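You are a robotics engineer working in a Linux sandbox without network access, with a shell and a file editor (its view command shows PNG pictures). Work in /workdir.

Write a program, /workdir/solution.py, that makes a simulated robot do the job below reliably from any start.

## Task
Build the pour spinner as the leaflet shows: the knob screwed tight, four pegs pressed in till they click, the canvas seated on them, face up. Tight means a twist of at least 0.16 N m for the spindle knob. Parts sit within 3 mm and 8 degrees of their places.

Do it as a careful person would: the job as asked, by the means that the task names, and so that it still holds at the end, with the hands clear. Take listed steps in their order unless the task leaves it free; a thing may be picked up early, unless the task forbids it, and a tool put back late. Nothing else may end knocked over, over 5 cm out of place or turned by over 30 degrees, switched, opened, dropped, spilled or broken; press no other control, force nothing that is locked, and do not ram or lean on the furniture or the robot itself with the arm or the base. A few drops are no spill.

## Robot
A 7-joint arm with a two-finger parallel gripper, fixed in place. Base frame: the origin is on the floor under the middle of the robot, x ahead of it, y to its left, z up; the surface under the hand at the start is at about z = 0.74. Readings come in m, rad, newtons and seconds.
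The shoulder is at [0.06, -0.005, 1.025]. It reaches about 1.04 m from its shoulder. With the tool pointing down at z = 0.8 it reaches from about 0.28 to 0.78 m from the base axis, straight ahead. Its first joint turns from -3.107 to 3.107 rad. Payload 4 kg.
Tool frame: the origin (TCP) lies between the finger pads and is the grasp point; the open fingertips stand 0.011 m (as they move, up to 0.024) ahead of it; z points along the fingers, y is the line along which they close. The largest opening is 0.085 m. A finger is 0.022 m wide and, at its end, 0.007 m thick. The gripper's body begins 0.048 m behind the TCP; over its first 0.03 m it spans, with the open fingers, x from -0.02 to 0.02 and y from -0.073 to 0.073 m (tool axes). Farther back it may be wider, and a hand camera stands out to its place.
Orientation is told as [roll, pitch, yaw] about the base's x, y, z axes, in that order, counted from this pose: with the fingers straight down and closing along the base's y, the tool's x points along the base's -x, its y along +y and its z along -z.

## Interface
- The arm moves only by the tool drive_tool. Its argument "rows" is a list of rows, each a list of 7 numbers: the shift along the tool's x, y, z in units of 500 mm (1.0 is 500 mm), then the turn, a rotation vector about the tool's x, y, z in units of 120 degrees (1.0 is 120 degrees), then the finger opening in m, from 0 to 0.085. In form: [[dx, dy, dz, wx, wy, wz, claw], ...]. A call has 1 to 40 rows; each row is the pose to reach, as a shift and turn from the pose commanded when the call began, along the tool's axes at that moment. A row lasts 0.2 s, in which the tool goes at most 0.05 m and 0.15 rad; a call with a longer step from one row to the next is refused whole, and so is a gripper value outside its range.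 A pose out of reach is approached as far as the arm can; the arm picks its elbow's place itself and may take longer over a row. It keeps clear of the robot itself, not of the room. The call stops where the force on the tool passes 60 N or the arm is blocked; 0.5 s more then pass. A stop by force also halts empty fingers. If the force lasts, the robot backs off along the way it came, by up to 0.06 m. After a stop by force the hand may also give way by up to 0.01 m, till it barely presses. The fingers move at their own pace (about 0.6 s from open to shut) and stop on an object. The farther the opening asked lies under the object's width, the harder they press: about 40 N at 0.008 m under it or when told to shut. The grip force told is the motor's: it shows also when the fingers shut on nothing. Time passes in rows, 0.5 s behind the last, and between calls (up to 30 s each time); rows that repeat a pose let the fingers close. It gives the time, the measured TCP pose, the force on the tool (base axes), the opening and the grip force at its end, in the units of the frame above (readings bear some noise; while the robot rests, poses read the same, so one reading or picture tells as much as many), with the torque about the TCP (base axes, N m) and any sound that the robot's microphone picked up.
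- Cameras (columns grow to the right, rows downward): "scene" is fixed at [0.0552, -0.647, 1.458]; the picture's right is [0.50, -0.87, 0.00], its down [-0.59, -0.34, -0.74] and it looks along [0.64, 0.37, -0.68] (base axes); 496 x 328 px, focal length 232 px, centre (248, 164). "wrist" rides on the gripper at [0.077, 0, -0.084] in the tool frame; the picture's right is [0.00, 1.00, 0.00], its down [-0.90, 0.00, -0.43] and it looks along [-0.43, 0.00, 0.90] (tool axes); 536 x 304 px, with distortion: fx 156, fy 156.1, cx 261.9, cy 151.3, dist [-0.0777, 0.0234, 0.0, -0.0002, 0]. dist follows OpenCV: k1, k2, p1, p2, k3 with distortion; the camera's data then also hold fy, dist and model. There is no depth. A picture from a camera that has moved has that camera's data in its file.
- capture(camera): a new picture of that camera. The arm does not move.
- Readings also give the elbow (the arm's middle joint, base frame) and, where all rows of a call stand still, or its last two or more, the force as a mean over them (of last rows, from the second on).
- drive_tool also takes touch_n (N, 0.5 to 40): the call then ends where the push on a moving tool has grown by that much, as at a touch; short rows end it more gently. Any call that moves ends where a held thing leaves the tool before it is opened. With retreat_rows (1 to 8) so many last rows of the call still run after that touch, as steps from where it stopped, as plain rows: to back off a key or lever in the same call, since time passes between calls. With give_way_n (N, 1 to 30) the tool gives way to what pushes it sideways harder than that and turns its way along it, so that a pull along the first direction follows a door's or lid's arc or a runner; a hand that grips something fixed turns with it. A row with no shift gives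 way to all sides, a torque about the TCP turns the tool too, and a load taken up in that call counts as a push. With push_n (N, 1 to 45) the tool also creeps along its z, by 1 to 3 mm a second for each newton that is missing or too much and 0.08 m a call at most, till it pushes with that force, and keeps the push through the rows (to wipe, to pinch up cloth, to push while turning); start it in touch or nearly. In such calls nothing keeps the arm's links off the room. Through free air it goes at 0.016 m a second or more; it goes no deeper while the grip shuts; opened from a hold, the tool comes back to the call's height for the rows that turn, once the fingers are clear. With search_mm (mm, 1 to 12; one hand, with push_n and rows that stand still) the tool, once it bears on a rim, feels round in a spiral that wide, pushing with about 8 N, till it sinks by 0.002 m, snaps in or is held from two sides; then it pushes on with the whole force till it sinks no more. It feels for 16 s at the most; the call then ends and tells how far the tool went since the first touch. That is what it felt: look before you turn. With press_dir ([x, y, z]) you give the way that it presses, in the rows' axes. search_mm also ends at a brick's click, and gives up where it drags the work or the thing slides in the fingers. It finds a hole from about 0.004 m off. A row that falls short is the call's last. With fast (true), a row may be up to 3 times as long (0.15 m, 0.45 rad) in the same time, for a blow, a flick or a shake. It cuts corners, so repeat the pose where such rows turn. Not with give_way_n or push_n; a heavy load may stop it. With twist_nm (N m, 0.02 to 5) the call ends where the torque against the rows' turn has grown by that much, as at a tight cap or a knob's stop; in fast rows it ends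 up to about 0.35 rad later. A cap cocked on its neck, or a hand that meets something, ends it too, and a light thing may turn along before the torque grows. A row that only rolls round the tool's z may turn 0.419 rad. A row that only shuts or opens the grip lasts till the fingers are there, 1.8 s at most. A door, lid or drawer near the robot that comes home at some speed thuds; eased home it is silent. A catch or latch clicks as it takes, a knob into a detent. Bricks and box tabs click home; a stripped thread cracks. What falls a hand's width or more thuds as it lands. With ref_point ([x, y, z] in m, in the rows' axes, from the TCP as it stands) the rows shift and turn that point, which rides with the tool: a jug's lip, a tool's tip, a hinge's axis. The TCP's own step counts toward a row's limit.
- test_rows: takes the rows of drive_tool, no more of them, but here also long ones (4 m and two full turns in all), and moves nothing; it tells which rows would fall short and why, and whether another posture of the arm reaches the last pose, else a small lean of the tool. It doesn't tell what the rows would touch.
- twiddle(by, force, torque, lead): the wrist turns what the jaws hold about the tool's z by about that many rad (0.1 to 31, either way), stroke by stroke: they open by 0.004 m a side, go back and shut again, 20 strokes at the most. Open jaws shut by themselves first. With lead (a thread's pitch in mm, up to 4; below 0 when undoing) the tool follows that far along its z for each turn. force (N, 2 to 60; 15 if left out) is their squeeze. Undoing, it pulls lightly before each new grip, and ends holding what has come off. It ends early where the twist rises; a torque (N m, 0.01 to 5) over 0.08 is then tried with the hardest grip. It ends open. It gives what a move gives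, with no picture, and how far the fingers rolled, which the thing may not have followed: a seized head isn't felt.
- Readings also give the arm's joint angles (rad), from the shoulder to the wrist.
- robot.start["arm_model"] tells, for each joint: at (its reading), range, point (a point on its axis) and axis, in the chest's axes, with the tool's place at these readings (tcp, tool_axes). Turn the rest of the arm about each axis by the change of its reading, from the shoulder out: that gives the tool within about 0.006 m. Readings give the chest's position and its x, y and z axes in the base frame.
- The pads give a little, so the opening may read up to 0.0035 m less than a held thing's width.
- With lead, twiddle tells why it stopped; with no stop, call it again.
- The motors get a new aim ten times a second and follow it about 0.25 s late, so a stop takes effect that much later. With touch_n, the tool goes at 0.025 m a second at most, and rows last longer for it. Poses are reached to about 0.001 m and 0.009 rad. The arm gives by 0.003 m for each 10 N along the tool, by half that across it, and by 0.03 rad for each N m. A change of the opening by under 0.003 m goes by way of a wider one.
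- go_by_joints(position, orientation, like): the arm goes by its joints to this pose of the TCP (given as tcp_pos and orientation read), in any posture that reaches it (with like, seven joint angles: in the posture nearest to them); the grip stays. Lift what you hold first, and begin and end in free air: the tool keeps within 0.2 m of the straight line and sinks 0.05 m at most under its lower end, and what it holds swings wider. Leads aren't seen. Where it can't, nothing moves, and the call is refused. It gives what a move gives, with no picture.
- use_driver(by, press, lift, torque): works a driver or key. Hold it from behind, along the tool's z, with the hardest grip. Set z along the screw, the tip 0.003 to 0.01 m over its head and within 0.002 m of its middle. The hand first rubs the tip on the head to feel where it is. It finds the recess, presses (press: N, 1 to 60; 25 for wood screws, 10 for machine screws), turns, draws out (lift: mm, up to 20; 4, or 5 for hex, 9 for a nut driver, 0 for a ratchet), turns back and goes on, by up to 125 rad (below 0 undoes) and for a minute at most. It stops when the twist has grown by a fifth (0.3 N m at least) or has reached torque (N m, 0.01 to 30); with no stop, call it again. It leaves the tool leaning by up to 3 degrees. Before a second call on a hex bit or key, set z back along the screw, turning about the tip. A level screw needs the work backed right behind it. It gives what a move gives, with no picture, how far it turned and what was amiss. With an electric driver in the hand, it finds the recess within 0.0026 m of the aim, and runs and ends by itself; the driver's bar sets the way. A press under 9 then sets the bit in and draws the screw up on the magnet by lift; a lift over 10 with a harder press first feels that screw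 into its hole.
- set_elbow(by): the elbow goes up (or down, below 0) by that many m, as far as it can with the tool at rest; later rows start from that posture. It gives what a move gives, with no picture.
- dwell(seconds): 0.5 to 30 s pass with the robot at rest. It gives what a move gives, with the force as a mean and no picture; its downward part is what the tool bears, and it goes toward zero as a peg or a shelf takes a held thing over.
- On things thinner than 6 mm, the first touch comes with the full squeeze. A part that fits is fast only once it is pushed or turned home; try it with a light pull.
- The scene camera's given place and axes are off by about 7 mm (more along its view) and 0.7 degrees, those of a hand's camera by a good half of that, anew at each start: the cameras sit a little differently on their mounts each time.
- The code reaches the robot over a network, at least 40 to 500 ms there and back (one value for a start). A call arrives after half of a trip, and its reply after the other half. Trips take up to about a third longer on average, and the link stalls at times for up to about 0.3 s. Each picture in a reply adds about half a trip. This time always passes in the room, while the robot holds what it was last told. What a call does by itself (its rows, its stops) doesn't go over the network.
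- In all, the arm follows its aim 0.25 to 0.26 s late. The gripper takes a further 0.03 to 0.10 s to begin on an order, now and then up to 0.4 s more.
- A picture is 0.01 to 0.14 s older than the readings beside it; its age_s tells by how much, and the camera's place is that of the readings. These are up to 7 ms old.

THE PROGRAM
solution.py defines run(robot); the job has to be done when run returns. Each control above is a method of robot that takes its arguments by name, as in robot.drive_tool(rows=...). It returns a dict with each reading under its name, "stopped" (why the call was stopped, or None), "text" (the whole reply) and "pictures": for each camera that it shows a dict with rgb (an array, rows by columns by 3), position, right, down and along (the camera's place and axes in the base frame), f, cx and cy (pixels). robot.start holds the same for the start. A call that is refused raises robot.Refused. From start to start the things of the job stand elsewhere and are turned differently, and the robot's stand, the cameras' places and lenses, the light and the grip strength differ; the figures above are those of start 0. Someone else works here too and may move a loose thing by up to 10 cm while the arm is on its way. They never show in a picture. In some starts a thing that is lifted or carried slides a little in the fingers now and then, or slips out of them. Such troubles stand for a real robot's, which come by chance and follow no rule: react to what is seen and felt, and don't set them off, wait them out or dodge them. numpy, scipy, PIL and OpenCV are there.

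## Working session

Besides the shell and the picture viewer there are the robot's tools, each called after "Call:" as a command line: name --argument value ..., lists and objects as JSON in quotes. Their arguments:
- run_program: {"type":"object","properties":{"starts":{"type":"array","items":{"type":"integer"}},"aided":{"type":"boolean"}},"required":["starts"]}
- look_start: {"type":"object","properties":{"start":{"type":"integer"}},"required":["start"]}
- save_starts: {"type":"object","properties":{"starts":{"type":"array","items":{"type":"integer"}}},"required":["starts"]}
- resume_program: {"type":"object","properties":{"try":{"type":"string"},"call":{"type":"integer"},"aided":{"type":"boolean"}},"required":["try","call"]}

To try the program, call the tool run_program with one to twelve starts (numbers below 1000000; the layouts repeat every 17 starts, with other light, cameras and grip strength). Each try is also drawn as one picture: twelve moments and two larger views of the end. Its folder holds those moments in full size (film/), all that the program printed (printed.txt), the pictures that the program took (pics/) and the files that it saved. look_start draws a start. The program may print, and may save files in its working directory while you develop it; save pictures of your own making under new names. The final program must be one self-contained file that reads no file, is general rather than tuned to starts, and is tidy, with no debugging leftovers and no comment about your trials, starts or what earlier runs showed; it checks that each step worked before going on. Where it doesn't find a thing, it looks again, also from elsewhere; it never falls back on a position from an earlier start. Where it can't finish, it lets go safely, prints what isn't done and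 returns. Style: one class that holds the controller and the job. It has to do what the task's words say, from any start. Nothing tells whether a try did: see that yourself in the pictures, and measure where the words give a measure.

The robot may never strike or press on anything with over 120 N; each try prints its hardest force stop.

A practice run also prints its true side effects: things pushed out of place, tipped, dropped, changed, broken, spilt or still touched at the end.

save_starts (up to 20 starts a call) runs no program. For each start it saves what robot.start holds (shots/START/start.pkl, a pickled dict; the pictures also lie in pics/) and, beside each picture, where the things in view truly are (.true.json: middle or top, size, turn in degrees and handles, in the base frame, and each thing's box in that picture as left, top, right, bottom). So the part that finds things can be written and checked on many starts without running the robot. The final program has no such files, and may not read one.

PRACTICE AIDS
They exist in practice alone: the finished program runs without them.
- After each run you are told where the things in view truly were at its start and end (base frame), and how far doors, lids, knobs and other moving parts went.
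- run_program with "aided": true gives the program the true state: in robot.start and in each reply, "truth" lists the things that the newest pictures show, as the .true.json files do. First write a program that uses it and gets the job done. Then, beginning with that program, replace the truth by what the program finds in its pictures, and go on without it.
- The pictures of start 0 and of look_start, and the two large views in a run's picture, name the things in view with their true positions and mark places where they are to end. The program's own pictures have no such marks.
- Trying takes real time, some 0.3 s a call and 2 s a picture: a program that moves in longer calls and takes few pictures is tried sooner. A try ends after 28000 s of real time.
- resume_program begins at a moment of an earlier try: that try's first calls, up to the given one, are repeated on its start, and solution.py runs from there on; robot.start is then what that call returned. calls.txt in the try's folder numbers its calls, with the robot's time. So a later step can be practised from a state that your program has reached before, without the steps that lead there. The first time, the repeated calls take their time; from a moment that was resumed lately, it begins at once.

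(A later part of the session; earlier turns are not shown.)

```bash
cd /workdir; for s in 119 122 123 124 125 127 129 130 131 132 133 135; do echo "=== $s"; dev/L $s | grep -E 'PRINT|grip peg|prior.*peg|in hand.*peg' | sed -e 's/posture.*//' -e 's/true \[[^]]*\]//' | cut -c1-130; done
```

```text
=== 119
  grip peg 1 direct True cost 0.00 lean 0 open 0.025 
  prior         [-0.1  0.1 70.6] peg 1  err [-0.4  0.3 -0.2] tilt 0.4/1
  in hand sup 0.71/84 [ 0.2  0.4 70. ] peg 1  err [-0.4 -0.1  0.4] tilt 0.7/1 
  grip peg 2 direct True cost 0.00 lean 0 open 0.025 
  prior         [ 0.7  0.1 71.5] peg 2  err [-1.2 -0.9 -0. ] tilt 0.1/2
  in hand sup 0.69/90 [ 1.   0.1 70.8] peg 2  err [-1.1 -1.1  0.7] tilt 0.2/2 
  grip peg 3 direct True cost 0.21 lean 8 open 0.025 
  prior         [-9.   0.1 71.8] peg 3  err [ 0.8 -0.3 -0.7] tilt 0.5/1
  in hand sup 0.46/63 [-9.   0.2 70.8] peg 3  err [ 0.7 -0.4  0.3] tilt 0.5/1 
  grip peg 4 direct True cost 0.87 lean 40 open 0.032 
  prior         [ 9.8 -0.  33.7] peg 4  err [-0.4  0.1  0.7] tilt 0.2/1
  in hand sup 0.73/134 [ 9.7  0.3 33.8] peg 4  err [-0.6 -0.1  0.7] tilt 0.3/1 
  grip peg 4 direct True cost 0.21 lean 8 open 0.025 
  prior         [-11.   -0.1  71.4] peg 4  err [-0.5 -1.5  0.1] tilt 0.1/3
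  in hand sup 0.66/57 [-11.2  -0.1  70.8] peg 4  err [-0.5 -1.4  0.7] tilt 0.3/3 
PRINT The pour spinner is built.
=== 122
  grip peg 1 direct True cost 0.00 lean 0 open 0.025 
  prior         [-0.4  0.  70.3] peg 1  err [-0.2 -0.9 -0.2] tilt 0.3/1
  in hand sup 0.62/82 [-0.1 -0.3 69.5] peg 1  err [ 0.  -0.7  0.6] tilt 0.3/1 
  grip peg 2 direct True cost 0.00 lean 0 open 0.025 
  prior         [ 0.4  0.1 69.3] peg 2  err [-0.4 -0.4 -0.1] tilt 0.5/0
  in hand sup 0.70/82 [ 0.4  0.1 68.9] peg 2  err [-0.4 -0.4  0.3] tilt 0.5/0 
  grip peg 3 direct True cost 1.09 lean 40 open 0.025 
  grip peg 3 direct True cost 1.07 lean 40 open 0.025 
  grip peg 3 direct False cost 3.47 lean 51 open 0.032 
  prior         [-22.7  -0.   11. ] peg 3  err [0.6 0.7 1. ] tilt 83.7/84
  in hand sup 0.50/120 [-22.5   0.2  10.7] peg 3  err [0.5 0.8 1.2] tilt 84.0/84 
  grip peg 3 direct True cost 0.69 lean 40 open 0.032 
  prior         [10.1  0.  35.5] peg 3  err [ 0.3 -0.3 -0.3] tilt 0.2/1
  in hand sup 0.70/129 [ 9.7  0.3 35.1] peg 3  err [ 0.1 -0.5  0.3] tilt 0.3/1 
  grip peg 3 direct True cost 0.21 lean 8 open 0.025 
  prior         [-10.1  -0.1  70.6] peg 3  err [-0.2 -0.5 -0.5] tilt 0.1/1
  in hand sup 0.74/61 [-10.1  -0.2  70.3] peg 3  err [-0.1 -0.5 -0.2] tilt 0.0/1 
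  grip peg 4 direct True cost 0.42 lean 16 open 0.025 
  prior         [-20.9   0.1  69.7] peg 4  err [ 0.  -0.5  0.5] tilt 0.5/1
  in hand sup 0.71/46 [-21.2   0.2  69.2] peg 4  err [-0.2 -0.4  0.9] tilt 0.1/1 
PRINT The pour spinner is built.
=== 123
  grip peg 1 direct True cost 0.21 lean 8 open 0.025 
  prior         [-10.7   0.   70.3] peg 1  err [-0.4  1.1  0.1] tilt 0.3/0
  in hand sup 0.73/56 [-10.8   0.2  69.7] peg 1  err [-0.5  1.   0.7] tilt 0.4/0 
  grip peg 2 direct True cost 0.00 lean 0 open 0.025 
  prior         [-0.6 -0.1 70.3] peg 2  err [-1.3  0.1  0.7] tilt 0.3/0
  in hand sup 0.73/87 [-0.3 -0.  70. ] peg 2  err [-1.2  0.   0.9] tilt 0.6/0 
  grip peg 3 direct True cost 0.00 lean 0 open 0.025 
  prior         [-0.8  0.  70.8] peg 3  err [-0.4  0.7  0.5] tilt 0.2/1
  in hand sup 0.64/86 [-0.5  0.2 70.7] peg 3  err [-0.5  0.5  0.6] tilt 0.3/1 
  grip peg 4 direct True cost 0.21 lean 8 open 0.025 
  prior         [-11.    0.   70.7] peg 4  err [-0.9 -0.5  0.6] tilt 0.2/1
  in hand sup 0.82/64 [-11.1   0.1  70.5] peg 4  err [-0.9 -0.5  0.8] tilt 0.3/1 
PRINT The pour spinner is built.
=== 124
  grip peg 1 direct True cost 0.00 lean 0 open 0.025 
  prior         [ 0.   0.1 70.6] peg 1  err [-0.5  0.6 -0.3] tilt 0.2/1
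  in hand sup 0.72/92 [-0.   0.5 70.7] peg 1  err [-0.6  0.2 -0.4] tilt 0.2/1 
  grip peg 2 direct True cost 0.42 lean 16 open 0.025 
  prior         [-19.7   0.   69.4] peg 2  err [ 0.2 -0.9  0.5] tilt 0.2/1
  in hand sup 0.73/55 [-19.5   0.   68.7] peg 2  err [ 0.2 -0.9  1.2] tilt 0.2/1 
  grip peg 3 direct True cost 0.00 lean 0 open 0.025 
  prior         [-0.5 -0.1 70.6] peg 3  err [-0.4 -0.3  0.2] tilt 0.3/0
  in hand sup 0.71/84 [-0.3 -0.1 69.7] peg 3  err [-0.3 -0.2  1.1] tilt 0.1/0 
  grip peg 4 direct False cost 0.76 lean 33 open 0.032 
  prior         [-9.1  0.  35. ] peg 4  err [-0.9 -0.1 -0.8] tilt 0.1/1
  in hand sup 0.76/168 [-8.5  0.5 34.5] peg 4  err [-1.1 -0.6  0. ] tilt 0.2/1 
  grip peg 4 direct True cost 0.00 lean 0 open 0.025 
  prior         [-0.   0.  71.5] peg 4  err [-0.4  0.1 -0.8] tilt 0.2/1
  in hand sup 0.79/85 [ 0.   0.2 71.1] peg 4  err [-0.4 -0.1 -0.4] tilt 0.1/1 
PRINT The pour spinner is built.
=== 125
  grip peg 1 direct True cost 0.00 lean 0 open 0.025 
  prior         [ 0.4 -0.1 71.4] peg 1  err [-0.2 -1.  -0.6] tilt 0.2/2
  in hand sup 0.74/96 [ 0.6 -0.2 70.7] peg 1  err [-0.1 -0.9  0.1] tilt 0.2/2 
  grip peg 2 direct True cost 0.21 lean 8 open 0.025 
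  prior         [-10.8  -0.1  71.6] peg 2  err [-0.1 -0.2  0.2] tilt 0.3/2
  in hand sup 0.69/75 [-10.7  -0.2  71.6] peg 2  err [-0.  -0.1  0.2] tilt 0.4/2 
  prior         [-10.7  -0.2  71.6] peg 2  err [ 0.5  0.5 -2.1] tilt 0.3/2
  in hand sup 0.46/67 [-10.   -0.1  68.5] peg 2  err [0.6 0.4 1.1] tilt 0.4/2 
  grip peg 3 direct True cost 0.21 lean 8 open 0.025 
  prior         [-10.5   0.2  70.9] peg 3  err [-0.4  0.7 -1.6] tilt 0.1/0
  in hand sup 0.65/69 [-10.4   0.4  70.5] peg 3  err [-0.5  0.6 -1.1] tilt 0.1/0 
  grip peg 4 direct False cost 2.37 lean 24 open 0.037 
  prior         [10.8 -0.  34. ] peg 4  err [ 0.3  0.3 -0.9] tilt 83.4/84
  in hand sup 0.40/100 [11.2 -0.1 33. ] peg 4  err [0.2 0.  0.3] tilt 83.3/84 
  grip peg 4 direct True cost 0.18 lean 40 open 0.032 
  prior         [10.3  0.  35.5] peg 4  err [ 0.3 -0.6 -0.4] tilt 0.2/0
  in hand sup 0.67/92 [ 9.7 -0.1 35. ] peg 4  err [ 0.3 -0.7  0.3] tilt 0.1/0 
  grip peg 4 direct True cost 0.43 lean 16 open 0.025 
  prior         [-21.1   0.   69.5] peg 4  err [-0.3 -0.7  0.2] tilt 0.3/2
  in hand sup 0.84/51 [-21.3   0.1  69.8] peg 4  err [-0.3 -0.7 -0.2] tilt 0.3/2 
PRINT The pour spinner is built.
=== 127
  grip peg 1 direct True cost 0.00 lean 0 open 0.025 
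  prior         [-0.4  0.  71. ] peg 1  err [-0.9 -0.9 -0.6] tilt 0.4/1
  in hand sup 0.70/90 [-0.1 -0.4 70.6] peg 1  err [-0.6 -0.6 -0.2] tilt 0.2/1 
  grip peg 2 direct True cost 0.00 lean 0 open 0.025 
  prior         [-0.3  0.  71.4] peg 2  err [ 0.4  0.4 -0.4] tilt 0.3/1
  in hand sup 0.70/93 [-0.2  0.3 70.7] peg 2  err [0.3 0.2 0.3] tilt 0.4/1 
  grip peg 3 direct True cost 0.84 lean 32 open 0.025 
  prior         [-33.5  -0.1  64.2] peg 3  err [-1.5 -0.5  1.3] tilt 0.1/0
  in hand sup 0.60/51 [-33.7  -0.1  65. ] peg 3  err [-1.4 -0.6  0.5] tilt 0.2/0 
  grip peg 4 direct True cost 0.42 lean 16 open 0.025 
  prior         [-20.4  -0.2  69.6] peg 4  err [-0.5  0.9 -0.1] tilt 0.4/0
  in hand sup 0.90/51 [-20.3  -0.2  69.8] peg 4  err [-0.4  0.8 -0.3] tilt 0.4/0 
PRINT The pour spinner is built.
=== 129
  grip peg 1 direct True cost 0.38 lean 8 open 0.025 
  prior         [-10.2  -0.1  71.2] peg 1  err [-0.1 -0.8 -0.6] tilt 0.2/1
  in hand sup 0.70/73 [-10.2  -0.2  70.8] peg 1  err [-0.1 -0.7 -0.2] tilt 0.2/1 
  grip peg 2 direct True cost 1.46 lean 48 open 0.025 
  prior         [-44.5   0.   56.5] peg 2  err [ 0.9 -2.4  0.8] tilt 0.4/7
  in hand sup 0.58/45 [-44.3  -0.   56. ] peg 2  err [ 0.7 -2.5  1.3] tilt 0.7/7 
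PRINT the peg 2 slipped out of the fingers; trying again
  grip peg 3 direct True cost 0.00 lean 0 open 0.025 
  prior         [-0.2  0.  70.3] peg 3  err [-0.2  0.1 -0.6] tilt 0.2/0
  in hand sup 0.81/87 [ 0.   0.2 69.7] peg 3  err [-0.2 -0.  -0. ] tilt 0.4/0 
  grip peg 4 direct True cost 0.21 lean 8 open 0.025 
  prior         [-11.2   0.1  70.2] peg 4  err [ 0.2  0.1 -0.4] tilt 0.2/0
  in hand sup 0.74/62 [-11.1   0.2  69.8] peg 4  err [0.2 0.  0.1] tilt 0.3/0 
  grip peg 2 direct False cost 1.35 lean 40 open 0.037 
  grip peg 2 direct False cost 1.40 lean 40 open 0.037 
  grip peg 2 direct True cost 0.02 lean 0 open 0.025 
  grip peg 2 direct False cost 1.35 lean 40 open 0.037 
  grip peg 2 direct False cost 1.35 lean 40 open 0.037 
  grip peg 2 direct False cost 1.35 lean 40 open 0.037 
PRINT the peg 2 slipped out of the fingers; trying again
  grip peg 2 direct False cost 1.36 lean 40 open 0.037 
  grip peg 2 direct False cost 2.85 lean 40 open 0.043 
  grip peg 2 direct True cost 0.01 lean 0 open 0.025 
  grip peg 2 direct False cost 1.90 lean 42 open 0.037 
  grip peg 2 direct False cost 1.37 lean 40 open 0.037 
PRINT there is no room to take the peg 2; trying again
PRINT there is no room to take the peg 2; trying again
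PRINT Stopped: there is no room to take the peg 2
PRINT Not fitted: peg 2, canvas
=== 130
  grip peg 1 direct True cost 0.00 lean 0 open 0.025 
  prior         [-0.   0.  70.8] peg 1  err [-1.8  0.6 -0.8] tilt 0.2/1
  in hand sup 0.74/94 [ 0.3  0.  71. ] peg 1  err [-1.6  0.5 -1. ] tilt 0.3/1 
  grip peg 2 direct True cost 0.00 lean 0 open 0.025 
  prior         [-0.7 -0.1 70.6] peg 2  err [-1.4  0.4  0. ] tilt 0.2/1
  in hand sup 0.72/100 [-0.3 -0.3 70.4] peg 2  err [-1.2  0.4  0.2] tilt 0.2/1 
  prior         [-0.3 -0.3 70.4] peg 2  err [ 0.9 -0.6 -0.3] tilt 0.4/4
  in hand sup 0.51/94 [-0.5 -0.2 69.8] peg 2  err [ 0.7 -0.6  0.3] tilt 0.5/4 
  grip peg 3 direct True cost 1.11 lean 40 open 0.025 
  prior         [-39.    0.1  60.6] peg 3  err [-0.2  0.8  0. ] tilt 0.2/0
  in hand sup 0.60/50 [-39.4   0.1  60.3] peg 3  err [-0.5  0.8  0. ] tilt 0.3/0 
  grip peg 4 direct True cost 0.21 lean 8 open 0.025 
  prior         [-10.2  -0.1  71. ] peg 4  err [-0.9 -0.2 -0.3] tilt 0.6/0
  in hand sup 0.74/67 [-10.1  -0.3  70.1] peg 4  err [-0.8 -0.1  0.6] tilt 0.5/0 
PRINT The pour spinner is built.
=== 131
PRINT the blue arm slipped out of the fingers; trying again
  grip peg 1 direct True cost 0.00 lean 0 open 0.025 
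  prior         [ 0.4 -0.  69.9] peg 1  err [-1.6 -0.6 -0.7] tilt 0.3/2
  in hand sup 0.75/85 [ 1.  -0.1 69.9] peg 1  err [-1.3 -0.6 -0.7] tilt 0.3/2 
  grip peg 2 direct True cost 0.00 lean 0 open 0.025 
  prior         [-0.6  0.2 69.9] peg 2  err [-0.1  0.2  0.1] tilt 0.2/1
  in hand sup 0.61/86 [-0.4  0.2 69.7] peg 2  err [-0.   0.1  0.3] tilt 0.4/1 
  grip peg 3 direct True cost 0.21 lean 8 open 0.025 
  prior         [-9.9 -0.  71.2] peg 3  err [-1.1 -0.5 -0.8] tilt 0.2/2
  in hand sup 0.59/59 [-9.7 -0.2 68.1] peg 3  err [-1.1 -0.3  2.3] tilt 0.3/2 
  grip peg 4 direct True cost 0.84 lean 32 open 0.025 
PRINT the peg 4 slipped out of the fingers; trying again
PRINT there is no room to take the peg 4; trying again
PRINT there is no room to take the peg 4; trying again
PRINT there is no room to take the peg 4; trying again
PRINT Stopped: there is no room to take the peg 4
PRINT Not fitted: peg 4, canvas
=== 132
  grip peg 1 direct True cost 0.21 lean 8 open 0.025 
  prior         [-10.3   0.1  71.4] peg 1  err [-1.  -0.1  0.2] tilt 0.2/0
  in hand sup 0.70/76 [-10.1   0.2  71.4] peg 1  err [-0.9 -0.2  0.2] tilt 0.3/0 
  grip peg 2 direct True cost 0.00 lean 0 open 0.025 
  prior         [-0.5 -0.1 70.6] peg 2  err [-0.8 -0.9  0.4] tilt 0.2/2
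  in hand sup 0.70/89 [-0.3 -0.2 70.2] peg 2  err [-0.7 -0.8  0.8] tilt 0.2/2 
  grip peg 3 direct True cost 0.00 lean 0 open 0.025 
  prior         [-0.   0.  69.5] peg 3  err [-1.2 -1.4  0.6] tilt 0.3/2
  in hand sup 0.63/92 [ 0.  -0.2 69.2] peg 3  err [-1.1 -1.2  0.9] tilt 0.3/2 
  prior         [ 0.  -0.2 69.2] peg 3  err [-1.1  0.7 -0.4] tilt 0.5/1
  in hand sup 0.63/89 [ 0.7  0.  68.8] peg 3  err [-0.9  0.3  0. ] tilt 0.3/1 
  grip peg 4 direct False cost 2.46 lean 24 open 0.037 
  prior         [11.2  0.  30.2] peg 4  err [-0.3  0.7 -0.9] tilt 83.8/82
  in hand sup 0.46/105 [11.3  0.2 29.6] peg 4  err [-0.3  0.7 -0.1] tilt 83.4/82 
  grip peg 4 direct True cost 0.83 lean 40 open 0.032 
  prior         [10.1  0.  35. ] peg 4  err [ 0.1 -0.6  0.1] tilt 0.9/1
  in hand sup 0.65/137 [ 9.4  0.3 34.6] peg 4  err [ 0.  -0.9  0.9] tilt 0.3/1 
  grip peg 4 direct True cost 0.00 lean 0 open 0.025 
  grip peg 4 direct False cost 1.18 lean 0 open 0.032 
  prior         [18.4  0.  18.9] peg 4  err [-0.6  0.6  0.6] tilt 84.0/83
  in hand sup 0.47/97 [18.4  0.2 18.6] peg 4  err [-0.6  0.4  0.7] tilt 84.2/83 
  grip peg 4 direct True cost 0.84 lean 40 open 0.032 
  prior         [10.3  0.  35.6] peg 4  err [ 0.5 -0.1  0.3] tilt 0.4/0
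  in hand sup 0.74/137 [ 9.6  0.2 35.4] peg 4  err [ 0.5 -0.3  0.9] tilt 0.5/0 
  grip peg 4 direct True cost 0.00 lean 0 open 0.025 
  grip peg 4 direct False cost 1.18 lean 0 open 0.032 
  prior         [17.1  0.  20.1] peg 4  err [-0.8  0.3 -0.4] tilt 83.8/83
  in hand sup 0.60/96 [17.2  0.2 19.2] peg 4  err [-0.8  0.1  0.3] tilt 84.1/83 
  grip peg 4 direct True cost 0.84 lean 40 open 0.032 
PRINT the peg 4 slipped out of the fingers; trying again
  grip peg 4 direct False cost 0.84 lean 10 open 0.032 
  prior         [12.2  0.  23.2] peg 4  err [ 0.5  0.2 -0.4] tilt 83.5/84
  in hand sup 0.51/98 [11.3  0.2 22.9] peg 4  err [-0.4 -0.  -0.2] tilt 83.5/84 
  grip peg 4 direct True cost 0.84 lean 40 open 0.032 
  prior         [10.6  0.  34.2] peg 4  err [ 4.8 -2.4  1.9] tilt 0.3/17
  in hand sup 0.46/93 [10.4  0.3 33.9] peg 4  err [ 4.6 -2.6  2.3] tilt 0.5/17 
  grip peg 4 direct True cost 0.00 lean 0 open 0.025 
  grip peg 4 direct False cost 1.18 lean 0 open 0.032 
  prior         [17.4  0.  19.1] peg 4  err [-0.7  1.  -0.6] tilt 83.9/84
  in hand sup 0.44/95 [17.4  0.3 18.1] peg 4  err [-0.7  0.7  0.2] tilt 84.4/84 
  grip peg 4 direct True cost 0.84 lean 40 open 0.032 
  prior         [10.7  0.  34.7] peg 4  err [ 1.  -0.2  0.9] tilt 0.2/1
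  in hand sup 0.59/140 [10.3  0.3 34.8] peg 4  err [ 1.  -0.5  1.1] tilt 0.5/1 
  grip peg 4 direct True cost 0.00 lean 0 open 0.025 
  prior         [-0.   0.1 69.8] peg 4  err [ 0.1 -0.7  2.2] tilt 0.4/1
  in hand sup 0.72/97 [ 0.2 -0.1 69.6] peg 4  err [ 0.3 -0.6  2.4] tilt 0.6/1 
PRINT The pour spinner is built.
=== 133
  grip peg 1 direct True cost 0.00 lean 0 open 0.025 
  prior         [-0.5 -0.1 70.1] peg 1  err [-1.5  0.1 -0.4] tilt 0.1/1
  in hand sup 0.61/83 [-0.1 -0.2 69.5] peg 1  err [-1.2  0.1  0.2] tilt 0.4/1 
  grip peg 2 direct True cost 0.21 lean 8 open 0.025 
  prior         [-9.7  0.1 70.9] peg 2  err [-1.  -0.2  0.1] tilt 0.2/1
  in hand sup 0.82/67 [-9.6  0.1 70.7] peg 2  err [-1.  -0.2  0.4] tilt 0.2/1 
  grip peg 3 direct True cost 1.73 lean 55 open 0.025 
  prior         [-47.8   0.   52.4] peg 3  err [ 0.3 -0.5 -0.1] tilt 0.6/0
  in hand sup 0.79/54 [-48.1   0.   52.3] peg 3  err [ 0.2 -0.4 -0.2] tilt 0.4/0 
  grip peg 4 direct False cost 2.45 lean 30 open 0.032 
  prior         [-22.9   0.   10.3] peg 4  err [ 1.1  1.1 -0.1] tilt 83.8/85
  in hand sup 0.47/170 [-22.8   0.1  10.3] peg 4  err [ 1.   1.1 -0.1] tilt 83.9/85 
  grip peg 4 direct True cost 0.62 lean 40 open 0.032 
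  prior         [10.   0.  34.4] peg 4  err [ 0.6  0.6 -1.4] tilt 0.2/0
  in hand sup 0.67/133 [ 9.   0.1 33.6] peg 4  err [ 0.6  0.5 -0.2] tilt 0.3/0 
  grip peg 4 direct True cost 0.00 lean 0 open 0.025 
  prior         [-0.1  0.1 70.5] peg 4  err [ 0.4  0.7 -0.4] tilt 0.4/1
  in hand sup 0.62/82 [ 0.1  0.3 69.9] peg 4  err [0.4 0.5 0.2] tilt 0.2/1 
PRINT The pour spinner is built.
=== 135
  grip peg 1 direct True cost 0.00 lean 0 open 0.025 
  prior         [ 0.1  0.  69.7] peg 1  err [-0.8  0.4 -0.2] tilt 0.3/0
  in hand sup 0.70/87 [ 0.6 -0.1 69.5] peg 1  err [-0.6  0.5  0. ] tilt 0.3/0 
  grip peg 2 direct True cost 0.00 lean 0 open 0.025 
  prior         [-0.1  0.1 69.4] peg 2  err [0.  0.3 0.6] tilt 0.1/1
  in hand sup 0.59/87 [ 0.  -0.  68.6] peg 2  err [0.1 0.4 1.4] tilt 0.1/1 
  grip peg 3 direct True cost 0.00 lean 0 open 0.025 
  prior         [ 0.6  0.1 69.6] peg 3  err [-0.7  0.4 -0.2] tilt 0.2/1
  in hand sup 0.68/88 [ 0.9  0.  69.4] peg 3  err [-0.6  0.4  0. ] tilt 0.4/1 
  grip peg 4 direct True cost 0.21 lean 8 open 0.025 
  grip peg 4 direct False cost 2.26 lean 10 open 0.071 
  grip peg 4 direct True cost 0.21 lean 8 open 0.025 
  prior         [-10.2   0.1  70.8] peg 4  err [ 0.4  0.2 -0.1] tilt 0.1/1
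  in hand sup 0.70/56 [-10.3   0.1  70.7] peg 4  err [ 0.4  0.2 -0.1] tilt 0.2/1 
PRINT The pour spinner is built.
```

```bash
cd /workdir; for s in 119 122 123 124 125 127 130 132 133 135; do echo "=== $s"; dev/L $s all | sed -n '/lay_canvas/,$p' | grep -E 'grip canvas|confirm|look.*canvas|touch|seated|rotor|spindle|nudge' | grep -v '^    #' | cut -c1-170; done
```

```text
=== 119
== inspect_rotor  #256
  spindle sup 0.59/888 [ 0.6202 -0.3199] tray true [0.621, -0.32, 0.785] err [-0.8  0.1  0. ] tilt 0.0/0 
  rotor True sup 0.61/690 yaw -85.9 blue arm true [0.621, -0.32, 0.802] err [-0.9  0.  -0.4] tilt 1.1/0 yawerr -0.9 
  grip canvas direct True cost 2.13 lean 81 open 0.045 posture [ 0.53  1.09 -1.64] 
  confirm True sup 0.79/301 canvas true [0.719, -0.624, 0.788] err [-0.6 -0.4  0. ] tilt 0.0/0 yawerr 0.2 
  touch False 
  touch False z 0.1060 
  look v44 #276 canvas true [0.622, -0.32, 0.854] err [-1.6 -1.2 -0. ] tilt 0.2/0 yawerr 0.1 
  spindle sup 0.42/883 [ 0.6203 -0.3218] tray true [0.621, -0.32, 0.785] err [-0.7 -1.8  0. ] tilt 0.0/0 
  seated True off [ 0.  -0.3  0.3] canvas true [0.621, -0.321, 0.854] err [-0.7 -1.1 -0.7] tilt 0.1/0 yawerr -0.1 
=== 122
== inspect_rotor  #292
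  spindle sup 0.54/887 [ 0.6205 -0.3702] tray true [0.621, -0.37, 0.785] err [-0.5 -0.2  0. ] tilt 0.0/0 
  rotor True sup 0.55/653 yaw 89.2 blue arm true [0.621, -0.37, 0.802] err [-0.9 -0.  -0.1] tilt 0.5/0 yawerr 0.2 
  grip canvas direct True cost 2.01 lean 79 open 0.041 posture [0.59 0.84 1.2 ] 
  confirm True sup 0.89/380 canvas true [0.694, -0.737, 0.788] err [-1.5  0.5  0. ] tilt 0.0/0 yawerr 0.1 
  touch False 
  touch True z 0.1101 
  touch False z 0.1051 
  look v50 #315 canvas true [0.624, -0.373, 0.852] err [1.1 2.1 1.1] tilt 0.4/1 yawerr 0.3 
  spindle sup 0.37/881 [ 0.6207 -0.3701] tray true [0.621, -0.37, 0.785] err [-0.3 -0.1  0. ] tilt 0.0/0 
  seated True off [ 2.6 -2.4  0.6] canvas true [0.624, -0.373, 0.854] err [-0.7  0.5 -0.4] tilt 0.3/0 yawerr -0.0 
=== 123
== inspect_rotor  #212
  spindle sup 0.61/888 [ 0.6205 -0.3203] tray true [0.621, -0.32, 0.785] err [-0.5 -0.3  0. ] tilt 0.0/0 
  rotor True sup 0.69/647 yaw 93.4 blue arm true [0.621, -0.32, 0.802] err [-1.  -0.1  0.2] tilt 0.7/0 yawerr 0.4 
  grip canvas direct True cost 2.03 lean 81 open 0.045 posture [0.46 1.3  1.47] [3s]
  confirm True sup 0.80/296 canvas true [0.636, -0.603, 0.788] err [-1.4  0.5  0. ] tilt 0.0/0 yawerr 0.1 
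  touch False 
  touch False z 0.1056 
  look v40 #230 canvas true [0.62, -0.32, 0.852] err [0.4 1.2 1.6] tilt 0.2/1 yawerr -0.8 
  spindle sup 0.43/877 [ 0.6208 -0.3204] tray true [0.621, -0.32, 0.785] err [-0.2 -0.4  0. ] tilt 0.0/0 
  seated True off [-1.8  0.8  0.7] canvas true [0.62, -0.32, 0.853] err [-0.9  0.4  0.7] tilt 0.4/0 yawerr -0.0 
=== 124
== inspect_rotor  #221
  spindle sup 0.64/875 [ 0.6211 -0.0711] tray true [0.621, -0.07, 0.785] err [ 0.1 -1.1  0. ] tilt 0.0/0 
  rotor True sup 0.75/675 yaw 91.1 blue arm true [0.621, -0.07, 0.802] err [-0.3 -1.1 -0.1] tilt 0.7/0 yawerr 0.1 
  grip canvas direct True cost 2.63 lean 82 open 0.045 posture [0.46 1.35 1.28] 
  confirm True sup 0.75/288 canvas true [0.743, -0.432, 0.788] err [-1.   0.7  0. ] tilt 0.0/0 yawerr -0.0 
  touch False 
  touch True z 0.1101 
  touch True z 0.1115 
  touch False z 0.1055 
  look v44 #244 canvas true [0.619, -0.07, 0.852] err [2.9 2.2 1.5] tilt 0.2/1 yawerr -0.1 
  spindle sup 0.48/882 [ 0.6215 -0.071 ] tray true [0.621, -0.07, 0.785] err [ 0.5 -1.   0. ] tilt 0.0/0 
  seated True off [-2.3  0.1  0.3] canvas true [0.619, -0.07, 0.854] err [ 0.2 -0.9 -0.7] tilt 0.3/0 yawerr -0.4 
=== 125
== inspect_rotor  #267
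  spindle sup 0.61/888 [ 0.6713 -0.3213] tray true [0.671, -0.32, 0.785] err [ 0.3 -1.3  0. ] tilt 0.0/0 
  rotor True sup 0.71/685 yaw -87.6 blue arm true [0.671, -0.32, 0.802] err [-0.3 -1.   0.5] tilt 0.8/0 yawerr 0.4 
  grip canvas direct True cost 1.60 lean 82 open 0.037 posture [0.48 1.26 1.38] 
  confirm True sup 0.95/296 canvas true [0.61, -0.654, 0.788] err [-0.5 -0.6  0. ] tilt 0.0/0 yawerr 0.1 
  touch False 
  touch False z 0.1047 
  look v46 #286 canvas true [0.671, -0.321, 0.852] err [ 0.6 -0.3  0.7] tilt 0.3/0 yawerr 0.2 
  spindle sup 0.46/883 [ 0.6714 -0.3211] tray true [0.671, -0.32, 0.785] err [ 0.4 -1.1  0. ] tilt 0.0/0 
  seated True off [-0.  -1.2  0.5] canvas true [0.672, -0.322, 0.854] err [-0.6 -0.3 -0.5] tilt 0.2/0 yawerr 0.4 
=== 127
== inspect_rotor  #239
  spindle sup 0.64/831 [ 0.6197 -0.3191] tray true [0.621, -0.32, 0.785] err [-1.3  0.9  0. ] tilt 0.0/0 
  rotor True sup 0.66/715 yaw 88.7 blue arm true [0.621, -0.32, 0.802] err [-1.5  1.1 -0.2] tilt 0.7/0 yawerr -0.3 
  grip canvas direct True cost 1.58 lean 82 open 0.037 posture [0.54 1.1  1.29] 
  confirm True sup 0.81/299 canvas true [0.636, -0.703, 0.788] err [-0.8  0.3  0. ] tilt 0.0/0 yawerr 0.4 
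  touch False 
  touch False z 0.1064 
  look v43 #257 canvas true [0.619, -0.319, 0.854] err [ 0.9 -0.4  0.4] tilt 0.3/1 yawerr -0.2 
  spindle sup 0.46/884 [ 0.6206 -0.3198] tray true [0.621, -0.32, 0.785] err [-0.4  0.2  0. ] tilt 0.0/0 
  seated True off [-2.9  1.3  0.1] canvas true [0.619, -0.319, 0.854] err [-1.3  0.5 -0.9] tilt 0.1/0 yawerr 0.3 
=== 130
== inspect_rotor  #218
  spindle sup 0.62/888 [ 0.6201 -0.3696] tray true [0.621, -0.37, 0.785] err [-0.9  0.4  0. ] tilt 0.0/0 
  rotor True sup 0.62/690 yaw -88.3 blue arm true [0.621, -0.37, 0.802] err [-1.1  0.4 -0.1] tilt 1.2/0 yawerr 0.7 
  grip canvas direct True cost 2.35 lean 79 open 0.055 posture [0.54 1.04 1.64] 
  confirm True sup 0.89/298 canvas true [0.601, -0.71, 0.788] err [-1.4  0.2  0. ] tilt 0.0/0 yawerr 0.5 
  touch False 
  touch True z 0.1118 
  touch False z 0.1056 
  look v41 #237 canvas true [0.622, -0.374, 0.854] err [ 2.3  4.5 -0.4] tilt 0.4/0 yawerr 0.1 
  spindle sup 0.41/885 [ 0.6206 -0.3702] tray true [0.621, -0.37, 0.785] err [-0.4 -0.2  0. ] tilt 0.0/0 
  seated True off [ 1.  -3.6  0.3] canvas true [0.622, -0.374, 0.854] err [-0.3  0.3 -0.7] tilt 0.3/0 yawerr -0.2 
=== 132
== inspect_rotor  #373
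  spindle sup 0.57/890 [ 0.6205 -0.221 ] tray true [0.621, -0.22, 0.785] err [-0.5 -1.   0. ] tilt 0.0/0 
  rotor True sup 0.64/689 yaw -70.6 blue arm true [0.621, -0.22, 0.802] err [-0.9 -0.9  0. ] tilt 0.4/0 yawerr 0.4 
  grip canvas direct True cost 2.32 lean 80 open 0.045 posture [0.49 1.18 1.53] 
  confirm True sup 0.83/292 canvas true [0.685, -0.598, 0.788] err [-1.1 -0.2  0. ] tilt 0.0/0 yawerr -0.2 
  touch False 
  touch False z 0.1048 
  look v65 #389 canvas true [0.621, -0.223, 0.852] err [-0.3  1.4  0.8] tilt 0.1/0 yawerr -0.6 
  spindle sup 0.37/883 [ 0.6204 -0.2208] tray true [0.621, -0.22, 0.785] err [-0.6 -0.8  0. ] tilt 0.0/0 
  seated True off [ 0.2 -2.5  1.1] canvas true [0.622, -0.223, 0.854] err [-1.4 -0.3  0.1] tilt 0.4/1 yawerr -0.4 
=== 133
== inspect_rotor  #266
  spindle sup 0.59/884 [ 0.6208 -0.3197] tray true [0.621, -0.32, 0.785] err [-0.2  0.3  0. ] tilt 0.0/0 
  rotor True sup 0.54/680 yaw -87.2 blue arm true [0.621, -0.32, 0.802] err [-0.5  0.5 -0.4] tilt 0.3/0 yawerr 0.8 
  grip canvas direct True cost 2.68 lean 76 open 0.055 posture [0.53 0.98 1.56] 
  confirm True sup 0.80/298 canvas true [0.608, -0.698, 0.788] err [-0.4  1.2  0. ] tilt 0.0/0 yawerr 0.3 
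  touch False 
  touch True z 0.1136 
  touch True z 0.1133 
  touch False z 0.1054 
  look v45 #292 canvas true [0.618, -0.323, 0.852] err [5.1 6.4 1.4] tilt 0.1/0 yawerr 1.0 
  spindle sup 0.39/881 [ 0.621  -0.3195] tray true [0.621, -0.32, 0.785] err [-0.   0.5  0. ] tilt 0.0/0 
  seated True off [-3.3 -2.5  0.2] canvas true [0.618, -0.323, 0.853] err [-0.4  1.1  0.2] tilt 0.4/0 yawerr 0.2 
=== 135
== inspect_rotor  #220
  spindle sup 0.62/877 [ 0.6716 -0.2198] tray true [0.671, -0.22, 0.785] err [0.6 0.2 0. ] tilt 0.0/0 
  rotor True sup 0.58/686 yaw -97.3 blue arm true [0.671, -0.22, 0.802] err [0.4 0.5 0.1] tilt 0.2/0 yawerr -0.3 
  grip canvas direct True cost 2.90 lean 78 open 0.055 posture [0.49 1.12 1.43] 
  confirm True sup 0.91/290 canvas true [0.716, -0.541, 0.788] err [0.5 0.8 0. ] tilt 0.0/0 yawerr -0.4 
  touch False 
  touch True z 0.1121 
  touch True z 0.1114 
  touch True z 0.1132 
  touch True z 0.1131 
  touch True z 0.1127 
  touch True z 0.1124 
  touch True z 0.1125 
  touch True z 0.1126 
  look v42 #263 canvas true [0.664, -0.224, 0.86] err [7.6 4.4 0.6] tilt 0.6/0 yawerr 0.8 
  spindle sup 0.38/882 [ 0.6717 -0.2202] tray true [0.671, -0.22, 0.785] err [ 0.7 -0.2  0. ] tilt 0.0/0 
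  seated False off [-7.  -4.3  4.9] canvas true [0.664, -0.225, 0.858] err [ 0.2  0.1 -0.1] tilt 5.0/5 yawerr 0.4 
== nudge_canvas  #268
  touch False 
  touch True 
  touch False 
  touch False 
  spindle sup 0.45/882 [ 0.6719 -0.2197] tray true [0.671, -0.22, 0.785] err [0.9 0.3 0. ] tilt 0.0/0 
  seated True off [-0.9 -2.2  0.4] canvas true [0.671, -0.222, 0.854] err [ 0.1  0.1 -0.6] tilt 0.3/0 yawerr -0.2 
```

```bash
cd /workdir; ls runs | wc -l; grep -H "PRINT" runs/*/log.txt | grep -v -e "is built" -e "Not fitted" | sed 's#runs/##; s#/log.txt:PRINT##' | uniq -c | cut -c1-140 | tail -70; ls runs | sed 's/_start.*//' | uniq -c | tr '\n' ';'
```

```text
60
      1 017_start120 the bearing slipped out of the fingers; trying again
      1 017_start120 the peg 3 did not go into its hole; trying again
      1 017_start120 the canvas is not down on the pegs; trying again
      4 017_start120 the canvas is nowhere to be seen; trying again
      1 017_start120 the canvas could not be fitted
      5 017_start121 the collar is not down on the spindle; trying again
      1 017_start121 the collar could not be fitted
      2 027_start129 the peg 2 slipped out of the fingers; trying again
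      2 027_start129 there is no room to take the peg 2; trying again
      1 027_start129 Stopped: there is no room to take the peg 2
      1 027_start131 the blue arm slipped out of the fingers; trying again
      1 027_start131 the peg 4 slipped out of the fingers; trying again
      3 027_start131 there is no room to take the peg 4; trying again
      1 027_start131 Stopped: there is no room to take the peg 4
      1 027_start132 the peg 4 slipped out of the fingers; trying again
      1 002;      1 003;      2 004;      1 005;      1 006;      1 007;      1 008;      1 009;      1 010;      1 011;      1 012;      9 013;     12 014;      1 015;      1 016;      4 017;      1 018;      1 019;      1 020;      1 021;      1 022;      1 023;      1 024;      1 025;      1 026;     12 027;
```

```bash
cd /workdir; dev/L 132 all | sed -n '/press_peg peg 4/,$p' | cut -c1-175 | sed -n 1,110p
```

```text
== press_peg peg 4 #195
  grip peg 4 direct False cost 2.46 lean 24 open 0.037 posture [0.61 0.54 0.09] 
    #196 drive 8  [0.6606, -0.3726, 0.8274] F [0.1, 0.0, -0.6]  w 0.0374 t 536.0  
  look v37 #197 
  confirm True sup 0.74/146 peg 4 true [0.67, -0.397, 0.75] err [-0.8 -1.   0. ] tilt 83.7/83 
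    #198 drive 1  [0.6709, -0.384, 0.7946] F [0.5, 0.6, -0.6]  w 0.0374 t 537.4  
    #199 drive 1  [0.671, -0.3835, 0.7956] F [-0.6, -0.8, 0.0]  w 0.0374 t 538.3  
    #200 drive 1  [0.6701, -0.3851, 0.7956] F [-0.6, -0.3, 1.0]  w 0.0374 t 539.2  
    #201 drive 1  [0.6701, -0.3846, 0.7954] F [0.0, 0.3, 0.2]  w 0.0374 t 540.1  
    #202 drive 13 {'touch_n': 4} [0.6778, -0.3932, 0.7731] F [0.5, 0.0, -0.2] [-0.04, 0.01, -0.01] w 0.0374 t 543.4  
  touch False 
    #203 drive 1  [0.6777, -0.3917, 0.7723] F [-0.3, -0.2, -0.1]  w 0.0374 t 544.3  
    #204 drive 1  [0.6777, -0.3917, 0.7723] F [-0.4, 0.2, 0.4]  w 0.016 t 545.6  
    #205 drive 3  [0.6779, -0.3904, 0.8138] F [-0.5, -0.2, 0.4]  w 0.016 t 547.0  
  grasp True w 0.016 
== put_down  #205
    #206 drive 18  [0.5667, 0.0147, 0.7917] F [0.5, 0.6, 0.0]  w 0.016 t 552.1  
  look v38 #207 
  prior         [11.2  0.  30.2] peg 4 true [0.559, 0.009, 0.77] err [-0.3  0.7 -0.9] tilt 83.8/82
  in hand sup 0.46/105 [11.3  0.2 29.6] peg 4 true [0.559, 0.009, 0.77] err [-0.3  0.7 -0.1] tilt 83.4/82 
    #208 drive 1  [0.5678, 0.0148, 0.7818] F [-0.7, 0.1, -0.5]  w 0.016 t 553.4  
    #209 drive 9 {'touch_n': 2} [0.5682, 0.0136, 0.7725] F [-0.1, 0.8, 0.3] [0.02, -0.01, -0.05] w 0.016 t 555.4 stopped in row 7: the force on the tool changed by as much as 
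  touch True z 0.0077 
    #210 drive 1  [0.5681, 0.0136, 0.7725] F [-0.5, -0.9, -0.2]  w 0.0362 t 556.5  
    #211 drive 3  [0.5541, 0.0245, 0.8193] F [0.9, -0.4, 0.4]  w 0.0362 t 557.8  
  grip peg 4 direct True cost 0.83 lean 40 open 0.032 posture [ 0.3  0.7 -0. ] 
    #212 drive 5  [0.5193, 0.0087, 0.813] F [-0.6, 0.1, -0.9]  w 0.0321 t 562.5  
  look v39 #213 
  confirm True sup 0.65/168 peg 4 true [0.561, 0.008, 0.75] err [-0.3 -1.2  0. ] tilt 83.7/83 
    #214 drive 1  [0.541, 0.0051, 0.7889] F [-0.6, -0.8, 0.1]  w 0.0321 t 563.8  
    #215 drive 1  [0.5413, 0.0078, 0.7875] F [0.5, 0.2, 0.9]  w 0.0321 t 564.7  
    #216 drive 1  [0.5418, 0.0064, 0.7875] F [-0.1, 0.6, -0.5]  w 0.0321 t 565.6  
    #217 drive 13 {'touch_n': 4} [0.558, 0.007, 0.7669] F [-0.2, -0.6, 0.5] [0.06, 0.03, 0.02] w 0.0321 t 568.9  
  touch False 
    #218 drive 1  [0.5575, 0.0072, 0.7674] F [0.9, 0.1, 0.9]  w 0.0321 t 569.8  
    #219 drive 1  [0.5578, 0.0069, 0.7679] F [0.0, -1.2, 0.6]  w 0.0154 t 570.9  
    #220 drive 3  [0.5584, 0.0089, 0.8073] F [-0.7, 0.0, -1.0]  w 0.0154 t 572.2  
  grasp True w 0.0154 
== put_down  #220
    #221 drive 13  [0.4257, -0.1211, 0.7926] F [-0.7, -0.3, 2.0]  w 0.0154 t 577.8  
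  look v40 #222 
  prior         [10.1  0.  35. ] peg 4 true [0.411, -0.112, 0.787] err [ 0.1 -0.6  0.1] tilt 0.9/1
  in hand sup 0.65/137 [ 9.4  0.3 34.6] peg 4 true [0.411, -0.112, 0.787] err [ 0.  -0.9  0.9] tilt 0.3/1 
    #223 drive 1  [0.425, -0.1209, 0.7848] F [-1.0, 0.3, 5.4]  w 0.0154 t 579.0  
    #224 drive 10 {'touch_n': 2} [0.4255, -0.1217, 0.7844] F [-0.3, -0.7, 1.6] [-0.09, -0.1, 0.01] w 0.0154 t 579.9 stopped in row 1: the force on the tool changed by as much 
  touch True z 0.0116 
    #225 drive 1  [0.4256, -0.1218, 0.7848] F [-0.7, -0.7, 2.0]  w 0.0353 t 581.0  
    #226 drive 3  [0.4537, -0.1381, 0.8226] F [-0.2, -0.5, -0.1]  w 0.0353 t 582.3  
  grip peg 4 direct True cost 0.00 lean 0 open 0.025 posture [0.38 0.54 0.05] 
    #227 drive 8  [0.4123, -0.1154, 0.8711] F [-0.2, -0.1, -0.4]  w 0.0252 t 586.8  
  look v41 #228 
  confirm False sup 0.32/130 peg 4 true [0.397, -0.105, 0.75] err [14.7 -9.1 17.5] tilt 0.0/83 
  spot peg 4 [(array([ 0.421, -0.118,  0.748]), np.float64(0.53), 1.5)] 
  grip peg 4 direct False cost 1.18 lean 0 open 0.032 posture [ 0.37  0.38 -0.18] [19s]
    #229 drive 4  [0.4048, -0.1096, 0.826] F [-0.5, 0.1, 0.3]  w 0.0324 t 609.4  
  look v42 #230 
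  confirm True sup 0.67/150 peg 4 true [0.397, -0.105, 0.75] err [-0.8 -0.3  0. ] tilt 83.7/83 
    #231 drive 1  [0.404, -0.1097, 0.791] F [-0.2, -0.1, -0.3]  w 0.0324 t 610.7  
    #232 drive 1  [0.4047, -0.1095, 0.7913] F [0.4, -0.4, 0.7]  w 0.0324 t 611.6  
    #233 drive 13 {'touch_n': 4} [0.4056, -0.1099, 0.7671] F [0.9, -0.4, 0.8] [0.01, -0.02, -0.02] w 0.0324 t 614.9  
  touch False 
    #234 drive 1  [0.4056, -0.11, 0.7674] F [0.0, -0.5, 0.3]  w 0.0324 t 615.8  
    #235 drive 1  [0.4038, -0.1099, 0.7663] F [1.4, -0.1, 0.3]  w 0.0324 t 616.7  
    #236 drive 1  [0.4039, -0.1099, 0.7664] F [-0.3, -0.1, 0.2]  w 0.0155 t 617.8  
    #237 drive 3  [0.4039, -0.1118, 0.808] F [-0.2, -0.6, 0.7]  w 0.0155 t 619.1  
  grasp True w 0.0155 
== put_down  #237
    #238 drive 7  [0.5693, 0.0119, 0.786] F [-0.2, -0.7, 0.8]  w 0.0155 t 621.7  
  look v43 #239 
  prior         [18.4  0.  18.9] peg 4 true [0.561, 0.011, 0.769] err [-0.6  0.6  0.6] tilt 84.0/83
  in hand sup 0.47/97 [18.4  0.2 18.6] peg 4 true [0.561, 0.011, 0.769] err [-0.6  0.4  0.7] tilt 84.2/83 
    #240 drive 1  [0.5699, 0.0101, 0.7755] F [0.4, -0.4, 0.6]  w 0.0155 t 623.0  
    #241 drive 9 {'touch_n': 2} [0.5686, 0.0095, 0.7664] F [-0.6, -0.5, 1.0] [-0.01, 0.01, -0.02] w 0.0155 t 625.1 stopped in row 7: the force on the tool changed by as much a
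  touch True z 0.0072 
    #242 drive 1  [0.5687, 0.0095, 0.7664] F [-0.4, 0.2, 0.4]  w 0.0359 t 626.6  
    #243 drive 3  [0.5694, 0.0098, 0.8165] F [0.6, -0.3, -0.7]  w 0.0359 t 627.9  
  grip peg 4 direct True cost 0.84 lean 40 open 0.032 posture [0.3  0.71 0.  ] 
    #244 drive 7  [0.5167, 0.0067, 0.8144] F [-0.1, 1.1, 1.0]  w 0.0317 t 633.6  
  look v44 #245 
  confirm True sup 0.64/167 peg 4 true [0.561, 0.009, 0.75] err [-0.9 -0.5  0. ] tilt 83.7/83 
    #246 drive 1  [0.5422, 0.0067, 0.7849] F [0.4, 0.6, -0.9]  w 0.0317 t 635.0  
    #247 drive 1  [0.5417, 0.0066, 0.7867] F [0.1, -0.6, -0.4]  w 0.0317 t 635.9  
    #248 drive 1  [0.5415, 0.0076, 0.7866] F [0.2, -1.5, 0.9]  w 0.0317 t 636.8  
    #249 drive 13 {'touch_n': 4} [0.5566, 0.0086, 0.7692] F [-0.1, 0.3, -0.2] [0.0, -0.04, -0.03] w 0.0317 t 640.1  
  touch False 
    #250 drive 1  [0.557, 0.0087, 0.7687] F [-0.8, 0.2, -0.6]  w 0.0317 t 641.1  
    #251 drive 1  [0.5568, 0.0086, 0.7683] F [-0.6, 0.0, 0.1]  w 0.0157 t 642.2  
    #252 drive 3  [0.5564, 0.0078, 0.8078] F [-0.3, -0.4, 0.5]  w 0.0157 t 643.5  
  grasp True w 0.0157 
== put_down  #252
    #253 drive 13  [0.4255, -0.1197, 0.7931] F [-0.7, -0.5, 1.2]  w 0.0157 t 648.8  
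  look v45 #254 
  prior         [10.3  0.  35.6] peg 4 true [0.41, -0.111, 0.787] err [ 0.5 -0.1  0.3] tilt 0.4/0
  in hand sup 0.74/137 [ 9.6  0.2 35.4] peg 4 true [0.41, -0.111, 0.787] err [ 0.5 -0.3  0.9] tilt 0.5/0 
    #255 drive 1  [0.4264, -0.1201, 0.7852] F [-2.1, 0.9, 4.9]  w 0.0157 t 650.0  
    #256 drive 10 {'touch_n': 2} [0.4254, -0.1206, 0.7858] F [-1.6, 0.1, 2.3] [-0.1, -0.34, -0.18] w 0.0157 t 651.0 stopped in row 1: the force on the tool changed by as much 
  touch True z 0.0126 
    #257 drive 1  [0.4257, -0.1204, 0.7858] F [-1.6, -1.1, 2.7]  w 0.0367 t 652.1  
    #258 drive 3  [0.455, -0.1369, 0.8209] F [-0.6, 0.2, -0.7]  w 0.0367 t 653.4  
  grip peg 4 direct True cost 0.00 lean 0 open 0.025 posture [0.38 0.54 0.05] 
    #259 drive 9  [0.4114, -0.1119, 0.8705] F [0.4, -0.9, 0.6]  w 0.0252 t 657.0  
  look v46 #260 
  confirm False sup 0.30/130 peg 4 true [0.398, -0.106, 0.75] err [12.9 -6.6 17.5] tilt 0.0/83 
  spot peg 4 [(array([ 0.421, -0.12 ,  0.748]), np.float64(0.55), 1.5)] 
  grip peg 4 direct False cost 1.18 lean 0 open 0.032 posture [ 0.37  0.39 -0.19] [21s]
    #261 drive 4  [0.4059, -0.1104, 0.8267] F [0.5, -0.2, 0.0]  w 0.0326 t 681.8  
  look v47 #262 
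  confirm True sup 0.68/150 peg 4 true [0.398, -0.106, 0.75] err [-0.6 -0.6  0. ] tilt 83.7/83 
    #263 drive 1  [0.4043, -0.1098, 0.7904] F [0.1, -0.2, 0.2]  w 0.0326 t 683.0  
    #264 drive 1  [0.4055, -0.1114, 0.7917] F [-1.5, -0.8, 0.1]  w 0.0326 t 683.9  
```

```bash
cd /workdir; dev/L 132 all | sed -n '/press_peg peg 4/,$p' | cut -c1-175 | grep -n "slipped" ; dev/L 132 all | sed -n '/press_peg peg 4/,$p' | cut -c1-175 | sed -n 128,215p | grep -v -E "drive 1 "
```

```text
143:PRINT the peg 4 slipped out of the fingers; trying again
    #275 drive 7  [0.5183, 0.0065, 0.8146] F [-0.2, -0.4, 1.1]  w 0.0322 t 706.9  
  look v49 #276 
  confirm True sup 0.61/167 peg 4 true [0.56, 0.008, 0.75] err [-0.5 -0.9  0. ] tilt 83.7/83 
    #281 drive 13 {'touch_n': 4} [0.5564, 0.0066, 0.768] F [0.3, -0.9, 0.4] [-0.01, 0.01, 0.02] w 0.0322 t 714.3  
  touch False 
    #284 drive 3  [0.5575, 0.007, 0.8076] F [-0.5, -0.2, 0.3]  w 0.0153 t 717.6  
  grasp True w 0.0153 
== put_down  #284
    #285 drive 15  [0.5374, -0.0142, 0.8372] F [-0.8, 0.3, 0.2]  w 0.0 t 720.7 stopped in row 4: the held thing left the tool; the commanded pose is  
PRINT the peg 4 slipped out of the fingers; trying again
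== by_joints  #285
    #286 drive 5  [0.5346, -0.0139, 1.0208] F [0.3, 0.3, -0.5]  w 0.0 t 722.7  
    #287 go_by 0 {'position': [0.47030750391172516, -0.22111451991659936, 1.0205000000000002], 'orientation': [0.0, 0.0, 2.6475233629167243], 'like': [-0.4940692906730689, 0.6
== press_peg peg 4 #287
== search peg 4 #287
    #288 drive 8  [0.5321, -0.0124, 0.9408] F [0.1, -0.3, -0.3]  w 0.0855 t 737.3  
  look v50 #289 
  spot peg 4 [(array([ 0.575, -0.002,  0.748]), np.float64(0.57), 1.5)] 
    #290 drive 7  [0.5403, -0.0324, 0.9408] F [-0.3, -0.1, 1.1]  w 0.0855 t 742.0  
  look v51 #291 
  spot peg 4 [(array([ 0.575, -0.002,  0.748]), np.float64(0.59), 1.5)] 
  grip peg 4 direct False cost 0.84 lean 10 open 0.032 posture [0.45 0.38 0.03] [16s]
    #292 drive 9  [0.5472, 0.0001, 0.8291] F [-0.1, -1.0, 0.2]  w 0.0314 t 762.5  
  look v52 #293 
  confirm True sup 0.55/146 peg 4 true [0.548, -0.001, 0.75] err [-0.6 -1.   0. ] tilt 83.7/83 
    #298 drive 13 {'touch_n': 4} [0.5577, -0.0027, 0.7661] F [-0.1, 0.3, 0.4] [0.01, 0.02, -0.03] w 0.0314 t 769.8  
  touch False 
    #302 drive 3  [0.5589, -0.0017, 0.8087] F [-0.7, -0.6, -0.9]  w 0.0154 t 774.1  
  grasp True w 0.0154 
== put_down  #302
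    #303 drive 2  [0.5719, 0.0093, 0.7878] F [0.6, -0.1, -0.4]  w 0.0154 t 775.7  
  look v53 #304 
  prior         [12.2  0.  23.2] peg 4 true [0.56, 0.009, 0.77] err [ 0.5  0.2 -0.4] tilt 83.5/84
  in hand sup 0.51/98 [11.3  0.2 22.9] peg 4 true [0.56, 0.009, 0.77] err [-0.4 -0.  -0.2] tilt 83.5/84 
    #306 drive 10 {'touch_n': 2} [0.5717, 0.0093, 0.768] F [0.5, -0.8, 0.8] [0.01, -0.02, -0.02] w 0.0154 t 779.1 stopped in row 7: the force on the tool changed by as much as
  touch True z 0.0070 
    #308 drive 3  [0.5633, 0.0094, 0.8175] F [-0.6, -0.5, 0.3]  w 0.0352 t 781.7  
  grip peg 4 direct True cost 0.84 lean 40 open 0.032 posture [ 0.3   0.71 -0.  ] 
    #309 drive 5  [0.519, 0.0082, 0.8139] F [0.1, 0.8, 0.1]  w 0.0326 t 786.6  
  look v54 #310 
  confirm True sup 0.61/168 peg 4 true [0.561, 0.009, 0.75] err [-0.8 -0.2  0. ] tilt 83.7/83 
    #313 drive 13 {'touch_n': 4} [0.5575, 0.0085, 0.7669] F [-0.1, 0.2, -0.2] [0.03, 0.01, 0.01] w 0.0326 t 792.9  
  touch False 
    #316 drive 3  [0.5574, 0.0082, 0.8078] F [-0.3, -0.3, -0.2]  w 0.0154 t 796.2  
  grasp True w 0.0154 
== put_down  #316
    #317 drive 13  [0.4237, -0.1194, 0.793] F [-0.3, -0.4, -0.2]  w 0.0153 t 800.9  
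  look v55 #318 
  prior         [10.6  0.  34.2] peg 4 true [0.405, -0.109, 0.786] err [ 4.8 -2.4  1.9] tilt 0.3/17
  in hand sup 0.46/93 [10.4  0.3 33.9] peg 4 true [0.405, -0.109, 0.786] err [ 4.6 -2.6  2.3] tilt 0.5/17 
    #320 drive 10 {'touch_n': 2} [0.4239, -0.1193, 0.7829] F [-2.1, 0.3, 0.9] [-0.23, -0.32, -0.17] w 0.0153 t 803.1 stopped in row 1: the force on the tool changed by as much
  touch True z 0.0106 
    #322 drive 3  [0.453, -0.136, 0.8175] F [-0.6, 0.5, -0.1]  w 0.0351 t 805.5  
  grip peg 4 direct True cost 0.00 lean 0 open 0.025 posture [0.38 0.53 0.05] 
    #323 drive 9  [0.4114, -0.1111, 0.8698] F [0.1, 0.2, -0.5]  w 0.0252 t 810.0  
  look v56 #324 
  confirm False sup 0.27/131 peg 4 true [0.401, -0.107, 0.75] err [ 9.3 -4.5 17.5] tilt 0.0/83 
  spot peg 4 [(array([ 0.424, -0.12 ,  0.748]), np.float64(0.54), 1.5)] 
  grip peg 4 direct False cost 1.18 lean 0 open 0.032 posture [ 0.37  0.39 -0.18] [19s]
    #325 drive 4  [0.4086, -0.1109, 0.8269] F [-0.6, 0.3, -0.3]  w 0.0321 t 832.5  
  look v57 #326 
  confirm True sup 0.70/149 peg 4 true [0.401, -0.107, 0.75] err [-1.5 -0.1  0. ] tilt 83.7/83 
    #329 drive 13 {'touch_n': 4} [0.4085, -0.1116, 0.7652] F [-0.1, 0.0, 1.0] [-0.01, -0.01, 0.0] w 0.0321 t 837.9  
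  touch False 
```

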